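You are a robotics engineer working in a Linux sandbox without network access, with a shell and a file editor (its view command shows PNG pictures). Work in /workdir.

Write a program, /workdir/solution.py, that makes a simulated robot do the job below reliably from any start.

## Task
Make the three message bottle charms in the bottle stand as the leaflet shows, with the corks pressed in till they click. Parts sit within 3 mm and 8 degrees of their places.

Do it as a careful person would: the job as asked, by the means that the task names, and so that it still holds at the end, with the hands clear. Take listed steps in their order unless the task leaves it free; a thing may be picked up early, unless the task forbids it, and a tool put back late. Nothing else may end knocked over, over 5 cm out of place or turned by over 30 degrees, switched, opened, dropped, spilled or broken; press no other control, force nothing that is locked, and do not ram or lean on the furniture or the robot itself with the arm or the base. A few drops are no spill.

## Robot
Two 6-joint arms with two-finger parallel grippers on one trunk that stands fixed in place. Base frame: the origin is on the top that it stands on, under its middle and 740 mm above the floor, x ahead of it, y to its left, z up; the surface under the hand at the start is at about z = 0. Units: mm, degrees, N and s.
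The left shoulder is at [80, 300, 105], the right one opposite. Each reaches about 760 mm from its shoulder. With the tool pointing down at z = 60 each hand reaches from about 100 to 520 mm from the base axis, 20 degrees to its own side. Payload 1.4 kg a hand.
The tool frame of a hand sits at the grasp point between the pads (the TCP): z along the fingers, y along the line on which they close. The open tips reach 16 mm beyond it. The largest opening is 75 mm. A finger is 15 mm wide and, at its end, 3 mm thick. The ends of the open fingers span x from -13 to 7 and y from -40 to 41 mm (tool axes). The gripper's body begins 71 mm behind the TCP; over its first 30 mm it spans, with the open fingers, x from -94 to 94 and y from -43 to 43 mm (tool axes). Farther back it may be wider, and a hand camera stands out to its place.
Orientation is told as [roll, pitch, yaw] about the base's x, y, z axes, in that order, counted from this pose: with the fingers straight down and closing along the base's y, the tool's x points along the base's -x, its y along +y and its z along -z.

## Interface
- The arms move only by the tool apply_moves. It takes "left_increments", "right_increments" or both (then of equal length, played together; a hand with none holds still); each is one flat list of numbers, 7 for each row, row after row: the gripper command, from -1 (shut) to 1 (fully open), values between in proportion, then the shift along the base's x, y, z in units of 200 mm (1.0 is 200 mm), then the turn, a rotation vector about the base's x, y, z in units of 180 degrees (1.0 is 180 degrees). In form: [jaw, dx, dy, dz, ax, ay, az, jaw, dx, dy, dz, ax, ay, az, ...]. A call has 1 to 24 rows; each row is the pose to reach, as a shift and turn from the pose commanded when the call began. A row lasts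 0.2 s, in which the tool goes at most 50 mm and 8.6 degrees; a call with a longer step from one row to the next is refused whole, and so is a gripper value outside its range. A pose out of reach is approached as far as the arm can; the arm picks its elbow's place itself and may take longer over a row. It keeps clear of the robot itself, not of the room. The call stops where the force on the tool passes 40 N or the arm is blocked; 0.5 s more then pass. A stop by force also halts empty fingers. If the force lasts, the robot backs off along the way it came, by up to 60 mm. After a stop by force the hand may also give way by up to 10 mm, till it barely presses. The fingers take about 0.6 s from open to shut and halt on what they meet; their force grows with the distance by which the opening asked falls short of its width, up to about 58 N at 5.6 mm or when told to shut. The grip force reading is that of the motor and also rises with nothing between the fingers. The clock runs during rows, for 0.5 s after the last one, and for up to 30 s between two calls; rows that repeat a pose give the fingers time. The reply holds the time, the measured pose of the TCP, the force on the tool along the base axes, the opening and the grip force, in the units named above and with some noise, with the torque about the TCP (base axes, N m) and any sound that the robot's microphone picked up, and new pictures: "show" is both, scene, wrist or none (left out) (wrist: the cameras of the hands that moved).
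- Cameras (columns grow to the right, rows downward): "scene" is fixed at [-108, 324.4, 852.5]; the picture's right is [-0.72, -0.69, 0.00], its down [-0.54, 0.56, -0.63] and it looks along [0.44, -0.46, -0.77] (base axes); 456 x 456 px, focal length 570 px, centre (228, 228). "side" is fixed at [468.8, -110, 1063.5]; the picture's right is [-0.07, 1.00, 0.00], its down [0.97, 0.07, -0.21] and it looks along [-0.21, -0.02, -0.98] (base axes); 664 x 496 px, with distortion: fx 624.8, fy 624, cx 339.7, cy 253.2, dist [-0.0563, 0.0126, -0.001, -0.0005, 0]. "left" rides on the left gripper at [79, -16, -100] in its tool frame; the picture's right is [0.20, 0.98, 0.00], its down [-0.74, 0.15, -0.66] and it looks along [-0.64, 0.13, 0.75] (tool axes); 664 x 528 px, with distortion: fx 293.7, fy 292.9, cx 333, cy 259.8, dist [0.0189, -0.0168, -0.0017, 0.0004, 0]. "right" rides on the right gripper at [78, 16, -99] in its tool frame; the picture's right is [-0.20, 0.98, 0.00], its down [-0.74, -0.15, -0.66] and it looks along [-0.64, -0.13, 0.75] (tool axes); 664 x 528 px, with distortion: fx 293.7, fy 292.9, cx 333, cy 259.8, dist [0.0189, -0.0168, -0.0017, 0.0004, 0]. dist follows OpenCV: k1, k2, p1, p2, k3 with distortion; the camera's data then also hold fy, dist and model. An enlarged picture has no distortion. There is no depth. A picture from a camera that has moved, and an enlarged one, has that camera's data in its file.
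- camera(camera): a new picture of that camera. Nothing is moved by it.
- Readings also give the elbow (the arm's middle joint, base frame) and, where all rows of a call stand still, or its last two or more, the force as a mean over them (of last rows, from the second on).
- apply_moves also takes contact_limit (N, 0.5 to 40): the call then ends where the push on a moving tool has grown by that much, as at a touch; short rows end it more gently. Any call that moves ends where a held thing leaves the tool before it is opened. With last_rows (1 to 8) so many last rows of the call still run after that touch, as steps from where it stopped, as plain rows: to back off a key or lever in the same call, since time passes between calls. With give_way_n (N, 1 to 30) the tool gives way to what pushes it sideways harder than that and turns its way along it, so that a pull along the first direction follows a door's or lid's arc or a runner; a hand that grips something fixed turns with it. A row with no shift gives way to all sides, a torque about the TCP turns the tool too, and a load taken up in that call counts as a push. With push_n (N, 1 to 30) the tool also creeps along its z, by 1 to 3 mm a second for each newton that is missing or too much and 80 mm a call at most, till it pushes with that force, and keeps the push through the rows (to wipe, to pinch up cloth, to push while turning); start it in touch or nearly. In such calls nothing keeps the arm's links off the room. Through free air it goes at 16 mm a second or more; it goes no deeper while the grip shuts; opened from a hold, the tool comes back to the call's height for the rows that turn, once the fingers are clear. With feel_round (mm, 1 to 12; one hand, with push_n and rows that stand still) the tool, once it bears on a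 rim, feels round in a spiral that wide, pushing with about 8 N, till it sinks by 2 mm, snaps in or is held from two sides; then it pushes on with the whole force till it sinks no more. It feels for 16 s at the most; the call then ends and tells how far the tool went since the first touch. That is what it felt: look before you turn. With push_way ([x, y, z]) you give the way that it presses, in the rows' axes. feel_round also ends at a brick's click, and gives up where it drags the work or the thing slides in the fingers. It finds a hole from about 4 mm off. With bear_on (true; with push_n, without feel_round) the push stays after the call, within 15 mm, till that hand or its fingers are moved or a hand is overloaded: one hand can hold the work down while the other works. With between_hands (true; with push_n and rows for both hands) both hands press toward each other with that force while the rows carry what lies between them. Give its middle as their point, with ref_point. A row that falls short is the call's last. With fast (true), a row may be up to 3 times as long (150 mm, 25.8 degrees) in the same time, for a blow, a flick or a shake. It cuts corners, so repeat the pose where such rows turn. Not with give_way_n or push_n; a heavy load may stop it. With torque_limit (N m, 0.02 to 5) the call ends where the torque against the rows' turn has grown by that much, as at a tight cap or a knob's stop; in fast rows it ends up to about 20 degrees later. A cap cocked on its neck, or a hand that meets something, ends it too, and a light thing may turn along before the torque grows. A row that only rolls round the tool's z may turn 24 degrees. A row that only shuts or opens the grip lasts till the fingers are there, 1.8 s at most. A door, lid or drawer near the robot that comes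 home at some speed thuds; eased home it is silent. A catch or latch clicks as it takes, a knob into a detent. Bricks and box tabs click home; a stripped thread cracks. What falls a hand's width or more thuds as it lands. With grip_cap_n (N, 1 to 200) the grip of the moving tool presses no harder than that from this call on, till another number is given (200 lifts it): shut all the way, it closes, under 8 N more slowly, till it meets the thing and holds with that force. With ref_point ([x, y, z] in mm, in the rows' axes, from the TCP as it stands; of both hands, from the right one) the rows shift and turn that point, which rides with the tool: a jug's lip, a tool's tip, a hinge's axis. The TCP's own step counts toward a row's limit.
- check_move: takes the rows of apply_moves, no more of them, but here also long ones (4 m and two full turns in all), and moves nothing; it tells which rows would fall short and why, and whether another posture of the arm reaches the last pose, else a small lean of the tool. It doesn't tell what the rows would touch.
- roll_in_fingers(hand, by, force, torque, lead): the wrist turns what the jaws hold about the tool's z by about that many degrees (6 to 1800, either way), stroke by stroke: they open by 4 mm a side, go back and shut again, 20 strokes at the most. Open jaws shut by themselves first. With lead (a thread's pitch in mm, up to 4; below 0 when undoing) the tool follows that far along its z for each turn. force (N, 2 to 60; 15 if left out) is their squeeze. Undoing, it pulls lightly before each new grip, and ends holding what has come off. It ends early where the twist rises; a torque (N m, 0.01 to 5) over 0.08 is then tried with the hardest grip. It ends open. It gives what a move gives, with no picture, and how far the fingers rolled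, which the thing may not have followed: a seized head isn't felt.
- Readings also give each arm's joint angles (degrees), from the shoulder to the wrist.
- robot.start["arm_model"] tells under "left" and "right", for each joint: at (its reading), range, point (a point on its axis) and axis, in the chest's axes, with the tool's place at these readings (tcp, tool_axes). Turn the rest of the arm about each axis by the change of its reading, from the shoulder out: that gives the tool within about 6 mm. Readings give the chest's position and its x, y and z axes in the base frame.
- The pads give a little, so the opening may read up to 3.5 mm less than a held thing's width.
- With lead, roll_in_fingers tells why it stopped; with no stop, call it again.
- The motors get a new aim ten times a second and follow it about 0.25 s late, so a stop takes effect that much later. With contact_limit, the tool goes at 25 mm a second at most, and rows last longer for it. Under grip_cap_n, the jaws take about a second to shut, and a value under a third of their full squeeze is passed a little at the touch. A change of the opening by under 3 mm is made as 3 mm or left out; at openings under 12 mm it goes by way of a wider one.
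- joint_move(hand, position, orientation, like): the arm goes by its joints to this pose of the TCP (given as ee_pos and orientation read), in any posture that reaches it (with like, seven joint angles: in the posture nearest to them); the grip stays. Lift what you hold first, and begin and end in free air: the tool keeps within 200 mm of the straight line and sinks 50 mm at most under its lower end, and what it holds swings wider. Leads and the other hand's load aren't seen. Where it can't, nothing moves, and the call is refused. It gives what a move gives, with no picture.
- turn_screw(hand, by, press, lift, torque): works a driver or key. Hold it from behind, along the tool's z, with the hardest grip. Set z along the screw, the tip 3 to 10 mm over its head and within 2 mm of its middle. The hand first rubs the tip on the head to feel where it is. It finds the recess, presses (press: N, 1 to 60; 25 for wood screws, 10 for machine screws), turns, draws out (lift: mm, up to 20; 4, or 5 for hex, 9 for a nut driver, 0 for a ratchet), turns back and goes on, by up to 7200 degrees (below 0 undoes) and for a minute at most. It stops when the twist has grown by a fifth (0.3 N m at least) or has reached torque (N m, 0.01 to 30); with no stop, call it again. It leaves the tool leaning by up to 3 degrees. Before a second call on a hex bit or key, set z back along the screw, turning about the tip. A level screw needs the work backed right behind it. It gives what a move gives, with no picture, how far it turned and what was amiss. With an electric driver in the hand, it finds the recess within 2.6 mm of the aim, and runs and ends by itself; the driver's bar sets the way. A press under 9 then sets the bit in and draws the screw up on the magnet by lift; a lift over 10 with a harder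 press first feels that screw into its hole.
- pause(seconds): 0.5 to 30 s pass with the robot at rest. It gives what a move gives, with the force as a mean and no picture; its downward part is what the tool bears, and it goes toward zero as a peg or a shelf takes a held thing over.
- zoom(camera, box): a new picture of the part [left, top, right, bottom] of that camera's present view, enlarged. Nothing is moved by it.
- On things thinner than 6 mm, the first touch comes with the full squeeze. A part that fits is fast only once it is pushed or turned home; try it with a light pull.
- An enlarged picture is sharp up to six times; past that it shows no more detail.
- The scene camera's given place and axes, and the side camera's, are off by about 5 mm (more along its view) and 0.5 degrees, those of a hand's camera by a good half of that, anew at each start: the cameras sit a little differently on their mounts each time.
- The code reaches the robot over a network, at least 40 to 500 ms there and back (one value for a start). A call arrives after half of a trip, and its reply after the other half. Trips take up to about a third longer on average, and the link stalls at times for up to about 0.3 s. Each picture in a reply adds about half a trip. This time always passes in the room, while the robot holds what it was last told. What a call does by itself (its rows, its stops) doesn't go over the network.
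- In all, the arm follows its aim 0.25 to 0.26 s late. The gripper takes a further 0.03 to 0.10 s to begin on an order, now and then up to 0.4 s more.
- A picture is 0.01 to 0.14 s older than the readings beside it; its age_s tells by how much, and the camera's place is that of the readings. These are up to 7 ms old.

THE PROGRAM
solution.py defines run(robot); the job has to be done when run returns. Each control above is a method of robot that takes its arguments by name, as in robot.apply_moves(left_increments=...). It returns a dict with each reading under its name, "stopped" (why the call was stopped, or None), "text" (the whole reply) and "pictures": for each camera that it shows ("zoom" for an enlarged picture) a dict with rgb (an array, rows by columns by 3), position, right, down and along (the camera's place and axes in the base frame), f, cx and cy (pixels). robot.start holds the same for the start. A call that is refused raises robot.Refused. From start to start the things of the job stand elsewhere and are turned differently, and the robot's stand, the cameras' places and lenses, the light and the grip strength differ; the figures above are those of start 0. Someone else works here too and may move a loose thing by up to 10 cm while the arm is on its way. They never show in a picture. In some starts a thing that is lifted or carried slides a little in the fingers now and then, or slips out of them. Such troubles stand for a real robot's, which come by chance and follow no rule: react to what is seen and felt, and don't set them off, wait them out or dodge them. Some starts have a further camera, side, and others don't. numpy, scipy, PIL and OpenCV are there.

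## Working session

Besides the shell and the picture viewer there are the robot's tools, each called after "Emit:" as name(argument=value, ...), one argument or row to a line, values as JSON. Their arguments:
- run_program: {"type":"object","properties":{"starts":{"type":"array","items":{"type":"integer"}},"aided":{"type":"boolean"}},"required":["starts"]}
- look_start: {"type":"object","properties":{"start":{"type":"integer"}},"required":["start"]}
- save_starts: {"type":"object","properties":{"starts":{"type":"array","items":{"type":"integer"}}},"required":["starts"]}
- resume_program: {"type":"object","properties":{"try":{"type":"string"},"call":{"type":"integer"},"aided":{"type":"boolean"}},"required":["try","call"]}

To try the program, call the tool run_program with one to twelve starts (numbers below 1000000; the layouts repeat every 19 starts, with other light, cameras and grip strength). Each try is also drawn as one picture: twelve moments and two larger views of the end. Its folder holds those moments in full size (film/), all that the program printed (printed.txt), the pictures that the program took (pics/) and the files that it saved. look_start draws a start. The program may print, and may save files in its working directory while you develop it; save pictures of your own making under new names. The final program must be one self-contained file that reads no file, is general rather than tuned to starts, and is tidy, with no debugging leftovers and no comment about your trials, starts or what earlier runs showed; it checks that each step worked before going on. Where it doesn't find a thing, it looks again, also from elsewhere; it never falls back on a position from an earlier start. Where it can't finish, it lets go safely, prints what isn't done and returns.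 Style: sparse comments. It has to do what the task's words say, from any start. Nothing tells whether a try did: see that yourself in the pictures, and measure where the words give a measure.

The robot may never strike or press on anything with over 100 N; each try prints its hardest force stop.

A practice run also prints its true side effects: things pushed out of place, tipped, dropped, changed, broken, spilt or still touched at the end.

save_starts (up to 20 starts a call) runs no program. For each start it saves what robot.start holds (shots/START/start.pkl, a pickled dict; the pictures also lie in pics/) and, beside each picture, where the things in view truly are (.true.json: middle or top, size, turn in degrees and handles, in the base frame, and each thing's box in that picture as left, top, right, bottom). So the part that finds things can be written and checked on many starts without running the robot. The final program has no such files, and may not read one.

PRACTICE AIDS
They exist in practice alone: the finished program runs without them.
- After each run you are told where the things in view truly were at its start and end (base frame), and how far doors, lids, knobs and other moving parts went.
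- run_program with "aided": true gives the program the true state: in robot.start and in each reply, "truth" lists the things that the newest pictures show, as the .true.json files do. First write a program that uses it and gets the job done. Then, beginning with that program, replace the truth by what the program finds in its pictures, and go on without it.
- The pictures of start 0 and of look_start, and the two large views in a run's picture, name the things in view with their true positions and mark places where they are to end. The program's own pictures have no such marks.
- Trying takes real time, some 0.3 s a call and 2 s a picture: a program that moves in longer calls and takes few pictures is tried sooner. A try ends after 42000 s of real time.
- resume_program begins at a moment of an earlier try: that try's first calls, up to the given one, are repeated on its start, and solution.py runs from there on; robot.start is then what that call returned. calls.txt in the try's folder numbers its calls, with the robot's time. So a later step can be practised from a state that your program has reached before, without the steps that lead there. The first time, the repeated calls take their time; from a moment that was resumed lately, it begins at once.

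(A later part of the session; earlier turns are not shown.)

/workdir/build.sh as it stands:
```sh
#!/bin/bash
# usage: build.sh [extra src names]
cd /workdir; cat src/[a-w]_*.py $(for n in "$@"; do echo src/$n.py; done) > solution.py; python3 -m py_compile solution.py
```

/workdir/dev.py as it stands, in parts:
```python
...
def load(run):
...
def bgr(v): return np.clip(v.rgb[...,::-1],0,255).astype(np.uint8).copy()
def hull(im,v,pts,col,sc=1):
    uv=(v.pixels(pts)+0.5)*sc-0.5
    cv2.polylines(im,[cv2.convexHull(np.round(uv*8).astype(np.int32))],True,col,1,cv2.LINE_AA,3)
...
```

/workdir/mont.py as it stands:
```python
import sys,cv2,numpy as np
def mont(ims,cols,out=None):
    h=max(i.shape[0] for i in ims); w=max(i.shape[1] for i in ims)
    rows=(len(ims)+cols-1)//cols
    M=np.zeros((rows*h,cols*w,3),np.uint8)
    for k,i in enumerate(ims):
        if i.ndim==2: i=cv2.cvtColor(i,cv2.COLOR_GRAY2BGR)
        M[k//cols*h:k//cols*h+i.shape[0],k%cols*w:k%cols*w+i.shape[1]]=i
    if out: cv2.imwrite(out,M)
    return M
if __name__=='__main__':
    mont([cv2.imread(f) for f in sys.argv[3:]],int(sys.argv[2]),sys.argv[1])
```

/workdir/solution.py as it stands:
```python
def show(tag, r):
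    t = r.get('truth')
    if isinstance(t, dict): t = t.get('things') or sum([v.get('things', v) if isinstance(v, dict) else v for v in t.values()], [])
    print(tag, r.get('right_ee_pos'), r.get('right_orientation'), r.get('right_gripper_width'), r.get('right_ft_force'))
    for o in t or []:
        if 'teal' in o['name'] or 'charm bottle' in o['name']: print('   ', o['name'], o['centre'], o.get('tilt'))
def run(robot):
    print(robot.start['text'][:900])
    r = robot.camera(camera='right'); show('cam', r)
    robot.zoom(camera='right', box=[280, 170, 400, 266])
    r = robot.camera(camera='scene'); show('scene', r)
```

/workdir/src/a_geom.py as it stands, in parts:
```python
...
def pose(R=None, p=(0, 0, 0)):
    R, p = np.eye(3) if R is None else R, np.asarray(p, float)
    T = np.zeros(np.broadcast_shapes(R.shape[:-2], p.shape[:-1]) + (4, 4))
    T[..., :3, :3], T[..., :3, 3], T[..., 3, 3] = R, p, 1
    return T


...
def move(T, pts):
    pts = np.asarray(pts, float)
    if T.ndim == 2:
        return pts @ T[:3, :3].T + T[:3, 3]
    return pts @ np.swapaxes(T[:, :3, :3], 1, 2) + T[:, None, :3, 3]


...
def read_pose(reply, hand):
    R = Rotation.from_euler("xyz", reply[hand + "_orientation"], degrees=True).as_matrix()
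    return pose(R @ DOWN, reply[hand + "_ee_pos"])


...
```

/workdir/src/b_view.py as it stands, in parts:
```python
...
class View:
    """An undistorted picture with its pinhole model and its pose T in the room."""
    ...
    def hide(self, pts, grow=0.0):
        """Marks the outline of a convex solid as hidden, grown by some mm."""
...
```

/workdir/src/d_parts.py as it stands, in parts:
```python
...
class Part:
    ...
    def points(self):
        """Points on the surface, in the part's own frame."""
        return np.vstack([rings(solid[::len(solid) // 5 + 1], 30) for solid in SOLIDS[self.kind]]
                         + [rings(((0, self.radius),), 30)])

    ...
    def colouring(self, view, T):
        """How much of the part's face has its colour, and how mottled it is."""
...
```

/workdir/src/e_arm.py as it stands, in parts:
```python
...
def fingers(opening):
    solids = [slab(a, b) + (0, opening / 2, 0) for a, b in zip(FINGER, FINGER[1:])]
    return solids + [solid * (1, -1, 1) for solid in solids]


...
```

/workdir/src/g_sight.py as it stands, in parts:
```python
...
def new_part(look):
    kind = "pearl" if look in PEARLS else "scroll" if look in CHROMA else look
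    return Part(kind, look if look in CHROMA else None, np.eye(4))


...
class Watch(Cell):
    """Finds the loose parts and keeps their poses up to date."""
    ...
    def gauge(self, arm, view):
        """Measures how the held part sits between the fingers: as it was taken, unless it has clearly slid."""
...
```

Emit:
resume_program(
  try="061_start715",
  call=247,
  aided=true,
)

```text
start 715: the program ran to its end; ended at 378 s after 3 calls; force stops 0; side effects: vial pearl teal is still touched; picture: runs/064_start715/film.png
truly, at the start (base frame, mm): charm bottle middle [522.0, 102.0, 10.0], turned 86.0 degrees; pink glass pearl middle [352.0, -471.0, 15.0], turned -132.0 degrees; blue paper scroll middle [331.0, -385.0, 23.0], turned 23.0 degrees; charm bottle middle [433.0, -44.0, 37.0], turned -27.0 degrees; yellow glass pearl middle [493.0, -501.0, 7.0], turned -91.0 degrees; green paper scroll middle [337.0, -347.0, 23.0], turned -164.0 degrees; charm bottle middle [325.0, -50.0, 37.0], turned -59.0 degrees; teal glass pearl middle [418.0, -553.0, 15.0], turned 109.0 degrees; red paper scroll middle [435.0, -473.0, 23.0], turned -140.0 degrees; cork stopper middle [418.0, 179.0, 18.0], turned -114.0 degrees; cork stopper middle [355.0, 144.0, 18.0], turned -53.0 degrees; cork stopper middle [462.0, 77.0, 18.0], turned -99.0 degrees; floral fabric middle [387.0, 330.0, 24.0], its own corners [[320.0, 420.0, 5.0], [261.0, 324.0, 0.0], [400.0, 241.0, 26.0], [510.0, 243.0, 1.0]], 23% lying open; black glass pearl middle [299.0, -419.0, 18.0], turned -91.0 degrees; scroll board middle [348.0, -444.0, 9.0], turned -91.0 degrees; purple paper scroll middle [408.0, -470.0, 23.0], turned -91.0 degrees
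truly, at the end (base frame, mm): charm bottle middle [317.0, -253.0, 41.0], turned 21.0 degrees; pink glass pearl middle [317.0, -140.0, 22.0], turned 149.0 degrees; blue paper scroll middle [331.0, -385.0, 23.0], turned 23.0 degrees; charm bottle middle [317.0, -197.0, 41.0], turned -44.0 degrees; yellow glass pearl middle [316.0, -198.0, 22.0], turned -54.0 degrees; green paper scroll middle [337.0, -347.0, 23.0], turned -164.0 degrees; charm bottle middle [317.0, -141.0, 41.0], turned -75.0 degrees; teal glass pearl middle [325.0, -252.0, 85.0], turned -154.0 degrees; red paper scroll middle [435.0, -473.0, 23.0], turned -140.0 degrees; cork stopper middle [418.0, 179.0, 18.0], turned -114.0 degrees; cork stopper middle [355.0, 144.0, 18.0], turned -53.0 degrees; cork stopper middle [462.0, 77.0, 18.0], turned -99.0 degrees; bottle stand middle [317.0, -197.0, 11.0], turned -90.0 degrees; black glass pearl middle [299.0, -419.0, 18.0], turned -91.0 degrees; scroll board middle [348.0, -444.0, 9.0], turned -91.0 degrees; purple paper scroll middle [408.0, -470.0, 23.0], turned -91.0 degrees
clock: 377.0
left_ee_pos: [262.9, 301.2, 428.8]
left_orientation: [0.3, -63.3, -0.2]
left_ft_force: [0.7, -1.7, -0.2]
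left_wrist_torque: [-0.01, -0.03, 0.02]
left_gripper_width: 35.0
left_grasp_force: 0.1
left_joint angles: [-0.6, -25.0, 0.0, 62.0, 79.7, 89.6, -0.4]
left_elbow: [-30.9, 298.9, 344.0]
right_ee_pos: [325.9, -248.6, 96.6]
right_orientation: [0.4, -2.2, 13.7]
right_ft_force: [-1.0, -0.5, -0.2]
right_wrist_torque: [0.01, 0.01, 0.01]
right_gripper_width: 11.6
right_grasp_force: 20.7
right_joint angles: [11.0, 7.7, 0.0, 102.5, 67.7, 89.5, -2.6]
right_elbow: [113.8, -289.0, 367.2]
right joints allow a turn about the tool's z of: [130.0, -120.0]
chest position: [0.1, 0.1, 105.1]
chest axes: [[1.0, 0.0, 0.0], [0.0, 1.0, 0.0], [0.0, 0.0, 1.0]]
cam None None None None
    charm bottle [317.0, -253.0, 41.0] 0
    charm bottle [317.0, -197.0, 41.0] 0
    charm bottle [317.0, -141.0, 41.0] 0
    teal glass pearl [325.0, -252.0, 85.0] 1
scene None None None None
    charm bottle [317.0, -253.0, 41.0] 0
    charm bottle [317.0, -197.0, 41.0] 0
    charm bottle [317.0, -141.0, 41.0] 0
    teal glass pearl [325.0, -252.0, 85.0] 1
```

```bash
cd /workdir && ./build.sh && cmp solution.py bak/final3.py && cat dev.py pearls.py; ls *.py; cat src/b_view.py; ls -d runs/*/views.pkl | wc -l;  ls -d runs/*/views.pkl | cut -d/ -f2 | cut -d_ -f1 | uniq -c | tail -25
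```

```text
# loads the library part of the program and a run's saved views
import pickle,glob,json,os,sys,time
import numpy as np,cv2
from mont import mont
for f in sorted(glob.glob('/workdir/src/[a-w]_*.py')): exec(compile(open(f).read(),f,'exec'))
np.set_printoptions(precision=2,suppress=True,linewidth=200)
def load(run):
    V=pickle.load(open(f'/workdir/runs/{run}/views.pkl','rb'))
    files=[f for f in sorted(glob.glob(f'/workdir/runs/{run}/pics/*.png')) if not os.path.basename(f).startswith('000')]
    if not glob.glob(f'/workdir/runs/{run}/pics/000*'): files=files[1:]
    for k,d in enumerate(V):
        d['file']=files[d.get('k',k)]
    if 'gains' not in V[0]:
        for hand in ('left','right'):
            g=tint(V,hand)
            for d in V:
                if d['hand']==hand: d['gains']=g
    return V
def tint(V,hand):
    out=[]
    for d in V:
        if d['hand']==hand and d['tag']=='wide' and len(out)<1000:
            v=view_of(d)
            for n,P in d['places'].items():
                if n!='stand':
                    uv=v.pixels(move(P,grid(np.arange(-100,100,10),[-110,-90,0,10,110],[8]))); c=sample(v.rgb,uv)[v.sees(uv)]
                    out+=list(c[:,1:2]/c)
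    return np.median(out,0)
def draw(v,part,T,size=200,half=None):
    half=half or part.reach+6
    p=Patch(v,T[:3,3],half,size/2/half); im=bgr(p); im=np.clip(im*(130/max(np.median(im),40)),0,255).astype(np.uint8)
    own,uv,n,w=part_edges(p,T,part.kind)
    for a in uv: cv2.circle(im,tuple(np.round(a*8).astype(int).tolist()),5,(0,0,255),-1,cv2.LINE_AA,3)
    return im[:size,:size].copy()
def label(im,*lines):
    for k,l in enumerate(lines): cv2.putText(im,l,(2,12+13*k),0,.42,(0,0,0),3); cv2.putText(im,l,(2,12+13*k),0,.42,(255,255,255),1)
    return im
def view_of(d):
    rgb=cv2.imread(d['file'])[...,::-1]
    v=View(dict(d['pic'],rgb=rgb)); v.T=d['T']; v.gains=np.float32(d.get('gains',(1,1,1)))
    for s in fingers(d['opening'])+BODY: v.hide(move(v.T@inv(d['lens']),s),1)
    return v
def bgr(v): return np.clip(v.rgb[...,::-1],0,255).astype(np.uint8).copy()
def hull(im,v,pts,col,sc=1):
    uv=(v.pixels(pts)+0.5)*sc-0.5
    cv2.polylines(im,[cv2.convexHull(np.round(uv*8).astype(np.int32))],True,col,1,cv2.LINE_AA,3)
exec(open('/workdir/src/x_restore.py').read())
from peers import *
ims=[]
for pat in sys.argv[1:]:
    for run,slot,have,d in peers(pat):
        if have not in (['bottle'],['bottle','pearl']): continue
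        v=view_of(d); mouth=move(d['places']['stand'],(HOLES[slot],0,70))
        im=bgr(Patch(v,mouth,14,5))[:140,:140].copy(); ims.append(label(im,'%s s%d n%d'%(run[9:],slot,len(have))))
while len(ims)%6: ims.append(ims[0]*0)
cv2.imwrite('v/a.png',np.vstack([np.hstack(ims[k:k+6]) for k in range(0,len(ims),6)]))
bench.py
big.py
cases.py
dev.py
e1.py
ed.py
ex.py
fake.py
fits.py
ins.py
mk.py
mont.py
old_geom.py
old_view.py
ov.py
pearls.py
peers.py
ps.py
replan.py
rp.py
slips.py
solution.py
t1.py
t10.py
t11.py
t12.py
t13.py
t14.py
t15.py
t16.py
t17.py
t18.py
t19.py
t2.py
t20.py
t21.py
t22.py
t23.py
t24.py
t25.py
t26.py
t3.py
t30.py
t31.py
t32.py
t33.py
t34.py
t35.py
t36.py
t37.py
t38.py
t39.py
t4.py
t40.py
t41.py
t42.py
t43.py
t44.py
t45.py
t46.py
t47.py
t48.py
t49.py
t5.py
t50.py
t51.py
t52.py
t53.py
t54.py
t55.py
t56.py
t57.py
t6.py
t60.py
t61.py
t62.py
t63.py
t64.py
t65.py
t66.py
t67.py
t7.py
t70.py
t71.py
t72.py
t73.py
t8.py
t9.py
tab.py
tf.py
tg.py
tl.py
tn.py
top.py
tr.py
vs.py
wig.py
wrapl.py


# ---------------------------------------------------------------- pictures

class View:
    """An undistorted picture with its pinhole model and its pose T in the room."""

    def __init__(self, pic):
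        rgb = np.ascontiguousarray(pic["rgb"])
        self.f = float(pic["f"])
        self.c = np.array([pic["cx"], pic["cy"]]) - 0.5
        self.size = np.array(rgb.shape[1::-1])
        if pic.get("dist") is not None:
            K = np.array([[self.f, 0, self.c[0]], [0, pic.get("fy", self.f), self.c[1]], [0, 0, 1]])
            even = K.copy()
            even[1, 1] = self.f
            maps = cv2.initUndistortRectifyMap(K, np.asarray(pic["dist"], float), None, even, rgb.shape[1::-1],
                                               cv2.CV_32FC1)
            rgb = cv2.remap(rgb, *maps, cv2.INTER_CUBIC, borderMode=cv2.BORDER_REPLICATE)
        self.rgb = cv2.GaussianBlur(rgb.astype(np.float32), (0, 0), 0.7)
        axes = np.array([pic["right"], pic["down"], pic["along"]], float).T
        self.told = self.T = pose(Rotation.from_matrix(axes).as_matrix(), pic["position"])
        self.free = np.ones(rgb.shape[:2], np.uint8)
        self.gains = np.ones(3, np.float32)

    @property
    def eye(self):
        return self.T[:3, 3]

    def pixels(self, pts, T=None):
        X = move(inv(self.T if T is None else T), pts)
        return np.clip(X[..., :2] / np.maximum(X[..., 2:], 1e-3) * self.f + self.c, -2e4, 2e4)

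    def sees(self, uv, margin=2):
        inside = ((uv >= margin) & (uv <= self.size - 1 - margin)).all(axis=-1)
        ij = np.clip(np.round(uv), 0, self.size - 1).astype(int)
        return inside & (self.free[ij[..., 1], ij[..., 0]] > 0)

    def hide(self, pts, grow=0.0):
        """Marks the outline of a convex solid as hidden, grown by some mm."""
        X = move(inv(self.T), pts)
        X = X[X[:, 2] > 8]
        if len(X) > 2:
            uv = X[:, :2] / X[:, 2:] * self.f + self.c
            uv = (uv[:, None] + bearing(np.arange(0, 360, 45))[:, :2] * (grow * self.f / X[:, 2])[:, None, None])
            cv2.fillConvexPoly(self.free, cv2.convexHull(np.round(uv).astype(np.int32).reshape(-1, 2)), 0)

    def from_above(self, low, high, step, z):
        """The picture laid on a level plane: colours, where they count, and the places."""
        xs, ys = np.meshgrid(np.arange(low[0], high[0], step), np.arange(low[1], high[1], step))
        pts = np.dstack([xs, ys, np.full(xs.shape, float(z))])
        uv = self.pixels(pts)
        blur = 0.4 * step * self.f / (self.eye[2] - z)
        image = cv2.GaussianBlur(self.rgb, (0, 0), blur) if blur > 0.8 else self.rgb
        return sample(image, uv), self.sees(uv) & (unit(pts - self.eye)[..., 2] < -0.4), pts


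def sample(image, uv):
    uv = np.asarray(uv, np.float32)
    if not uv.size:
        return np.zeros(uv.shape[:-1] + image.shape[2:], np.float32)
    table = uv.reshape(-1, uv.shape[-2], 2)
    out = [cv2.remap(image, part[..., 0], part[..., 1], cv2.INTER_LINEAR, borderMode=cv2.BORDER_REPLICATE)
           for part in np.array_split(table, len(table) // 30000 + 1)]
    return np.concatenate(out).reshape(uv.shape[:-1] + image.shape[2:])


def blueness(rgb):
    return np.log((rgb[..., 2] + 8) / (rgb[..., 0] + 8))


def peak(rows, steps):
    """Place and height of each row's maximum, to a fraction of a step."""
    k = rows.argmax(1)
    inner = (k > 0) & (k < rows.shape[1] - 1)
    k = np.clip(k, 1, rows.shape[1] - 2)
    a, b, c = (rows[np.arange(len(k)), k + d] for d in (-1, 0, 1))
    fraction = np.clip(0.5 * (a - c) / np.minimum(a - 2 * b + c, -1e-6), -1, 1)
    return steps[k] + fraction * (steps[1] - steps[0]), b * inner


def image_normals(view, pts, along, out, T=None):
    uv = view.pixels(pts, T)
    t = view.pixels(pts + 0.2 * along, T) - uv
    n = unit(np.stack([-t[:, 1], t[:, 0]], axis=1))
    return uv, n * np.where(((view.pixels(pts + 0.2 * out, T) - uv) * n).sum(1) < 0, -1, 1)[:, None]
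140
      2 010
      2 011
      2 013
      6 014
      1 015
      4 018
      6 019
      6 020
      1 021
      1 022
      1 023
      1 024
      1 026
     10 027
      1 028
     12 029
      7 030
      6 031
      1 032
     12 038
      8 041
     12 055
     12 056
     12 057
      4 060
```

```bash
cd /workdir && cat slips.py; cat src/x_restore.py; grep -h "gauge" runs/057_start60*/log.txt | grep pearl | head -20; grep -h "gauge" runs/0{38,41,55,56,57}*/log.txt | awk '{print $5, $6}' | sort | uniq -c | sort -rn | head; df -h /workdir | tail -1; nproc
```

```text
# in-hand pictures where the expected pose is not the true one
from cases import *
for run,i,f,d,V,t in cases(sys.argv[1],lambda f:f['tag']=='gauge' and f['kind'] in sys.argv[2:]):
    if d['grasp'] is None: continue
    tool=d['T']@inv(d['lens']); T0=tool@d['grasp']; T=f['T']
    e0=tool[:3,:3].T@(t['at']-T0[:3,3]); e=tool[:3,:3].T@(t['at']-T[:3,3]); a0=(t['tilt']-angle(T0[:3,2],EZ))*(f['kind']!='pearl'); a=(t['tilt']-angle(T[:3,2],EZ))*(f['kind']!='pearl')
    if norm(e0)>2.6 or abs(a0)>3.5: print(run,i,f['kind'],'before',e0.round(1),'%.0f'%a0,'after',e.round(1),'%.0f'%a)

def restore(folder, name, robot=None):
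    import pickle, glob, os
    S = pickle.load(open(f'{folder}/{name}.pkl', 'rb'))
    V = pickle.load(open(f'{folder}/views.pkl', 'rb'))
    files = [f for f in sorted(glob.glob(f'{folder}/pics/*.png')) if not os.path.basename(f).startswith('000')]
    def view(k):
        if k is None or not files: return None
        d = V[k]; v = View(dict(d['pic'], rgb=cv2.imread(files[d['k']])[..., ::-1])); v.T = d['T']; v.gains = np.float32(d['gains']); v.k = k
        for s in fingers(d['opening']) + BODY: v.hide(move(v.T @ inv(d['lens']), s), 1)
        return v
    class R: start = pickle.load(open('/workdir/shots/1/start.pkl', 'rb'))
    cell = Job(R); cell.robot = robot
    cell.estimate.x, cell.estimate.P, cell.estimate.known = S['x'], S['P'], set(RACKS)
    cell.leaflet = S['leaflet']; cell.cloth.pro, cell.cloth.con = S['pro'].astype(float), S['con'].astype(float)
    for d in S['parts']:
        p = Part(d['kind'], d['colour'], d['T']); p.__dict__.update(d); p.view = view(d['view']); cell.parts.append(p)
        if p.home is not None: cell.installed[p.kind, p.home] = p
    for h, a in cell.arms.items():
        a.__dict__.update(S['arms'][h]); a.robot = robot
        a.reply = dict(R.start, **{h + '_gripper_width': (a.jaw + 1) * 37.5})
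        if S.get('held', {}).get(h) is not None: a.held = cell.parts[S['held'][h]]
    cell.tried = S.get('tried', []); cell.n = S['n']; cell.aligned = S.get('aligned', set()); cell.last_seen = S.get('last_seen', {})
    return cell
    426 bottle [
    389 cork [
     72 yellow pearl
     72 teal pearl
     72 red scroll
     72 pink pearl
     72 green scroll
     72 blue scroll
      3 cork [256.4
      3 cork [232.1
/dev/vda        252G   15G   68G  18% /
2grep: runs/057_start60*/log.txt: No such file or directory
```

```bash
cd /workdir && cat cases.py; cat > t80.py <<'F'
from dev import *
import types
def pic(n):
    j=glob.glob(f'runs/061_start715/pics/{n}_*.json')[0]; d=json.load(open(j)); d['rgb']=cv2.imread(j[:-4]+'png')[...,::-1]; return d
s=pickle.load(open('shots/1/start.pkl','rb'))
mount=inv(read_pose(s,'right'))@View(s['pictures']['right']).told
part=new_part('teal')
arm=types.SimpleNamespace(held=part,lens=mount,taken=pose(DOWN,(0,0,12)),grasp=None)
ims=[]
for n in (278,282):
    v=View(pic(n)); tool=v.T@inv(mount)
    for sol in fingers(11.6)+BODY: v.hide(move(tool,sol),1)
    q=Watch.gauge(None,arm,v); print(n,q,arm.grasp[:3,3],part.colouring(v,part.T))
    im=bgr(v); im[v.free==0]//=2; hull(im,v,move(part.T,part.points()),(0,0,255)); ims.append(im)
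mont(ims,2,'v/a.png')
F
python3 t80.py
```

```text
# logged fits with the truth beside them
from dev import *
def G_of(d):
    A=[];B=[]
    for t in d['things']:
        for n in RACKS:
            if n.split()[0] in t['name'] and n.split()[-1] in t['name'] and (n=='stand')==('stand' in t['name']) and n in d['places']:
                A.append(t['centre'][:2]); B.append(d['places'][n][:2,3])
    if not A: return np.eye(4)
    A,B=np.array(A),np.array(B); a,b=A-A.mean(0),B-B.mean(0)
    th=np.degrees(np.arctan2((a[:,0]*b[:,1]-a[:,1]*b[:,0]).sum(),(a*b).sum()))
    return flat(*B.mean(0),th)@flat(*-A.mean(0),0)
def cases(pattern,cond,near=30):
    for run in sorted(sum([glob.glob('runs/'+p) for p in pattern.split()],[])):
        run=os.path.basename(run)
        if not os.path.exists(f'runs/{run}/fits.pkl') or os.path.getsize(f'runs/{run}/views.pkl')<100: continue
        V=load(run); F=pickle.load(open(f'runs/{run}/fits.pkl','rb'))
        for i,f in enumerate(F):
            if f['view']>=len(V) or not cond(f): continue
            d=V[f['view']]; word={'cork':'stopper'}.get(f['kind'],f['kind'])
            ts=[t for t in d.get('truth') or [] if t['name'].endswith(word) and t['name'].startswith(f['colour'] or '')]
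            if not ts: continue
            G=G_of(d); t=min(ts,key=lambda t:norm(move(G,t['centre'])-f['T'][:3,3]))
            if norm(move(G,t['centre'])-f['T'][:3,3])<near: yield run,i,f,d,V,dict(t,at=move(G,t['centre']),G=G)
278 0.726321132684131 [-0.66  1.13 15.62] (np.float64(0.8082979206859834), np.float32(0.05779898))
282 0.7388905414741739 [-0.69  1.34 15.67] (np.float64(0.8106680596515726), np.float32(0.053601503))
```

View /workdir/v/a.png

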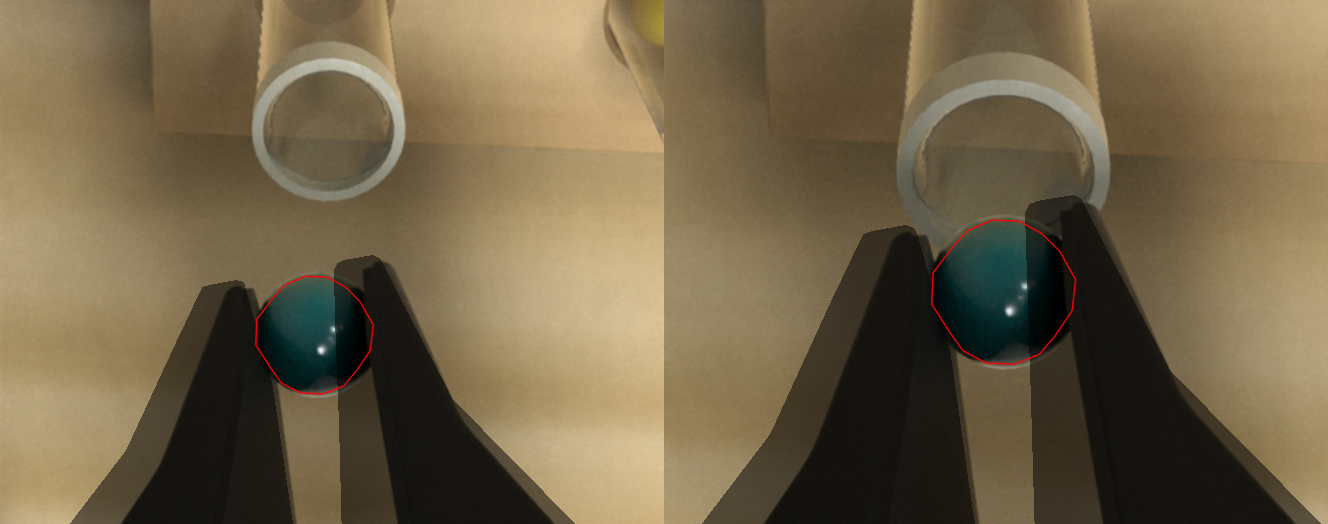

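```bash
cd /workdir && cat src/f_cell.py
```

```text
# ---------------------------------------------------------------- finding ways

RINGS = grid([-75, -25, 25, 75], [-50], [FELT_Z + 7])
# The table's far, left and right edges from the stand; walls or furniture may rise there.
TABLE = (425, 684, -640)
TOURS = {"right": [(320, -480), (300, -250), (360, -20), (340, -400), (300, -200), (330, -600)],
         "left": [(340, 40), (380, 120), (320, -40), (360, 20)]}
SEARCH = ((50, 0, 270), (80, 70, 270), (80, -70, 270), (120, 0, 300), (0, 0, 260), (70, 0, 320), (150, 0, 270))


def outside(d):
    """Distance from a box, given the distances from its pairs of faces."""
    return norm(np.maximum(d, 0)) + np.minimum(d.max(-1), 0)


def box_distance(own, y, a, b, top):
    return outside(np.stack([np.abs(own[..., 0]) - a, np.abs(own[..., 1] - y) - b, own[..., 2] - top], axis=-1))


class Cell:
    """Both arms and what stands round them."""

    def __init__(self, robot):
        self.robot, self.estimate = robot, Estimate()
        self.arms = {hand: Arm(robot, hand, self.estimate) for hand in ("right", "left")}
        self.leaflet, self.parts, self.cloth, self.astray = None, [], Cloth(), set()
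        self.shunned = None  # a place round which the stand and its charms may be anywhere
        self.random = np.random.default_rng(0)

    def other(self, arm):
        return self.arms["left" if arm.hand == "right" else "right"]

    def ground(self, pts):
        """Height of the table, board or rack under some points."""
        z = np.zeros(np.shape(pts)[:-1])
        for name, place in self.estimate.places().items():
            x, y, _ = np.moveaxis(move(inv(place), pts), -1, 0)
            for middle, a, b, top in fixture_boxes(name) + [(0, *FELT, FELT_Z)] * (name != "stand"):
                z = np.maximum(z, top * ((np.abs(x) < a) & (np.abs(y - middle) < b)))
        return z

    def behind_leaflet(self, pts):
        x, y, z = np.moveaxis(move(inv(self.leaflet), pts), -1, 0)
        return -outside(np.stack([np.abs(x) - 214, 0.45 * z - 0.89 * y - 1, z - 270], axis=-1))

    def distance(self, pts, skip=(), cloth=12.0):
        """Distance from points to the nearest thing on the table; the fabric may be entered by some mm."""
        shape, pts = pts.shape[:-1], pts.reshape(-1, 3)
        d = np.minimum(pts[:, 2], np.hypot(pts[:, 0] - 8 + 0.22 * np.maximum(pts[:, 2] - 100, 0), pts[:, 1]) - 58)
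        if self.leaflet is None:
            limits = [d, pts[:, 2] - 80, 0.9 * (400 - pts[:, 0]) + 0.45 * pts[:, 2], 380 - pts[:, 1], 840 + pts[:, 1]]
            return np.min(limits, axis=0).reshape(shape)
        x, y = (pts[:, :2] - self.estimate["stand"][:2]).T
        d = np.min([d, -self.behind_leaflet(pts), TABLE[0] - x, TABLE[1] - y, y - TABLE[2]], axis=0)
        if self.shunned is not None:
            d = np.minimum(d, box_distance(move(inv(self.shunned), pts), 0, 170, 120, 98))
        low = pts[:, 2] < 115
        near, e = pts[low], d[low]
        e = np.minimum(e, self.cloth.distance(near) + cloth)
        for name, place in self.estimate.places().items():
            own = move(inv(place), near)
            close = (own[:, 2] < 65) & (np.abs(own[:, :2]).max(1) < 175)
            gaps = [box_distance(own[close], *box) for box in fixture_boxes(name)]
            if name == "scroll board":
                gaps += [norm(own[close] - ring) - 10 for ring in RINGS]
            e[close] = np.minimum(e[close], np.min(gaps, axis=0))
        for part in self.parts:
            if part not in skip:
                close = np.flatnonzero(np.abs(near[:, 1] - part.place[1]) < part.reach + 45)
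                close = close[np.abs(near[close] - part.place).max(1) < part.reach + 45]
                if len(close):
                    e[close] = np.minimum(e[close], part.distance(near[close]))
        d[low] = e
        return d.reshape(shape)

    def room_for(self, arm, q, opening, skip=(), fine=True):
        """Free room round the arm at each set of joint angles; far below zero where they are out of range."""
        q = np.asarray(q).reshape(-1, 6)
        room = np.full(len(q), -99.0)
        balls = self.other(arm).parked(ARM_BALLS + UPPER_BALLS + [(5, (440, 0, 410), 115)])
        for chunk in np.array_split(np.flatnonzero(slack(q) > 0), len(q) // 300 + 1):
            if len(chunk):
                frames = arm.frames(q[chunk])
                pts, radii = arm.shape(frames, opening, fine)
                d = (self.distance(pts, skip) - radii).min(1)
                pts, radii = arm.shape(frames, opening, False)
                for centre, radius in balls:
                    d = np.minimum(d, (norm(pts - centre) - radii).min(1) - radius - 5)
                hand = move(frames[5] @ TOOL, np.vstack([arm.camera_points[:27], skin(BODY[0], 45), [(0, 0, 16)]]))
                for k, centre, radius in ARM_BALLS + UPPER_BALLS:
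                    if k < 3:
                        d = np.minimum(d, norm(hand - move(frames[k], [centre])).min(1) - radius - (6 if k else 30))
                room[chunk] = d
        return room

    def way(self, arm, goal):
        """Sets of joint angles to go through, clear of everything."""
        start, skip = np.clip(arm.aim, LOW + 0.1, HIGH - 0.1), [arm.held]

        def room(q):
            free = self.room_for(arm, q, arm.opening, skip)
            if arm.held is not None:
                carried = move(arm.true_pose(q) @ arm.grasp, arm.held.points())
                free = np.minimum(free, self.distance(carried, skip).min(1))
            return free

        ends = room(np.array([start, goal]))

        def tightest(stops):
            """The least room on a way, leaving out what its ends make unavoidable."""
            q = np.vstack([np.linspace(a, b, int(np.abs(a - b).max() / 2.0) + 2)
                           for a, b in zip([start] + stops, stops)])
            tips = arm.true_pose(q)[:, :3, 3]
            lowest = np.minimum(*[min(tips[k, 2], 95) - 8 + 0.6 * norm(tips - tips[k]) for k in (0, -1)])
            too_low = (np.minimum(lowest, 100) - tips[:, 2]).max()
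            gone = [np.maximum(np.abs(q - q[k]).max(1) * 2, norm(tips - tips[k])) for k in (0, -1)]
            need = np.minimum(*[min(end, 15) - 0.5 + 0.12 * far for end, far in zip(ends, gone)])
            free = room(q)
            return free[free < need].min(initial=99.0 if too_low < 0 else 7 - too_low / 15)

        def raised(q, by):
            T = arm.true_pose(q)
            for inward in (0, 0.5, 1.0):
                back = unit((arm.base[:3, 3] - T[:3, 3]) * (1, 1, 0)) * by * inward
                up = np.clip(arm.joints_for(shift(EZ * by + back) @ T), LOW + 1, HIGH - 1)
                if np.isfinite(up).all():
                    return up
            return q

        tries = [[goal]] + [[raised(start, a), raised(goal, b), goal]
                            for a, b in ((30, 30), (70, 70), (0, 110), (110, 0), (120, 120))]
        best = (-99.0, None)
        for k in range(90):
            if k < len(tries):
                stops = tries[k]
            else:
                middle = np.clip((start + goal) / 2 + self.random.normal((0, -15, -10, 0, 0, 0), 14), LOW + 1, HIGH - 1)
                a, b = self.random.uniform(5, 90, 2)
                stops = [raised(start, a), middle, raised(goal, b), goal]
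            best = max(best, (tightest(stops), stops), key=lambda way: way[0])
            if best[0] > max(22 - 0.6 * max(k - 10, 0), 4):
                return best[1]
        return None

    def travel(self, arm, goal):
        stops = self.way(arm, goal) if slack(goal) > 0 else None
        if stops is None:
            raise Trouble(f"no free way for the {arm.hand} arm")
        arm.swing(stops)

    def park(self, arm):
        if np.abs(arm.q - PARKED).max() > 3:
            self.travel(arm, PARKED)

    def look(self, arm):
        """A wide picture whose pose is fitted to the fixtures."""
        view, camera = arm.picture()
        if arm.held is not None:
            view.hide(move(arm.tool @ arm.grasp, arm.held.points()), 3.0)
        view.matched, lost = self.estimate.update(view, arm.hand, camera)
        for name in RACKS:
            if name in lost or (name not in self.estimate.known and (name != "stand" or view.matched)):
                if self.estimate.find(view, arm.hand, camera, name):
                    view.matched.append(name)
        self.astray = self.astray.union(lost).difference(view.matched)
        arm.balance(view)
        return view

    def clear_view(self, eye, target):
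        """How far the line of sight to a point passes from everything but the part that is there."""
        line = target + unit(eye - target) * np.arange(16, norm(eye - target), 5.0)[:, None]
        return self.distance(line, [part for part in self.parts if part.distance(target) < 3], cloth=6.0).min()

    def viewpoints(self, arm, target, distance, slant=0.0, unlike=(), across=None):
        """Joint angles from which the hand's camera has a point in plain view, best first."""
        rays = np.array([-turn(EZ, b) @ turn(EY, a) @ EZ for a in range(0, 61, 10)
                         for b in range(0, 360, 30 if a else 360)])
        rolls = turn(EZ, np.arange(0, 360, 15.0))
        sight = unit(arm.lens[:3, :3] @ (0, -0.42, 1))
        frames, costs = [], []
        for ray in rays:
            R = along_axis(ray) @ rolls @ along_axis(sight).T
            frames.append(pose(R, target - ray * distance - R @ arm.lens[:3, 3]))
            cost = abs(angle(ray, -EZ) - slant) + (0 if across is None else max(40 - angle(ray, across), 0))
            if self.leaflet is not None:
                cost += 4 * np.clip(9 - self.clear_view(target - ray * distance, target), 0, 15)
            costs.append(cost)
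        q = arm.joints_for(np.concatenate(frames))
        cost = np.repeat(costs, len(rolls)) + 0.08 * np.abs(q - arm.q).max(1)
        for seen in unlike:
            cost += 0.5 * np.maximum(70 - np.abs(q - seen).max(1), 0)
        q, cost = q[slack(q) > 2], cost[slack(q) > 2]
        q = q[np.argsort(cost)[:300]]
        return q[self.room_for(arm, q, arm.opening, fine=False) > 25]

    def look_at(self, arm, target, distance, **options):
        self.park(self.other(arm))
        for q in self.viewpoints(arm, target, distance, **options)[:4]:
            stops = self.way(arm, q)
            if stops is not None:
                arm.swing(stops)
                return self.look(arm)
        return None

    def seek_stand(self, arm):
        """Looks round from higher up for a stand that did not show in its place."""
        self.shunned, used = self.estimate.place("stand"), []
        try:
            for x, y, distance in SEARCH:
                self.look_at(arm, self.shunned[:3, 3] + (x, y, 0), distance, slant=10, unlike=used)
                used.append(arm.q)
                if "stand" not in self.astray:
                    return
        finally:
            self.shunned = None
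        raise Trouble("the stand was not found again")

    def tour(self, skipped):
        """Looks over the table with both hands, from some target on; gives the pictures and what failed to match."""
        views, doubted = [], set()
        for hand, targets in TOURS.items():
            arm, used = self.arms[hand], []
            for k, target in enumerate(np.roll(targets * 2, -skipped, axis=0)):
                if k >= len(targets) and len(self.estimate.known) == len(RACKS):
                    break
                distance = 370 if k < 3 else 300
                view = self.look_at(arm, np.array([*target, 0.0]), distance, slant=10 * (k % 3), unlike=used)
                used.append(arm.q)
                doubted |= self.astray
                if view is not None and view.matched:
                    views.append(view)
        return views, doubted

    def map_room(self):
        """Finds the boards, the stand and the leaflet, and calibrates both arms on them; anew if the pictures clash."""
        for skipped in (0, 2, 3):
            self.estimate.reset()
            self.astray = set()
            views, doubted = self.tour(skipped)
            if len(self.estimate.known) == len(RACKS) and doubted <= {"stand"} and not self.astray:
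                break
        missing = set(RACKS) - self.estimate.known
        if missing:
            raise Trouble("not found: " + ", ".join(missing))
        self.leaflet = find_leaflet(views, self.estimate.places())
        for view in views:
            self.cloth.carve(view)
```

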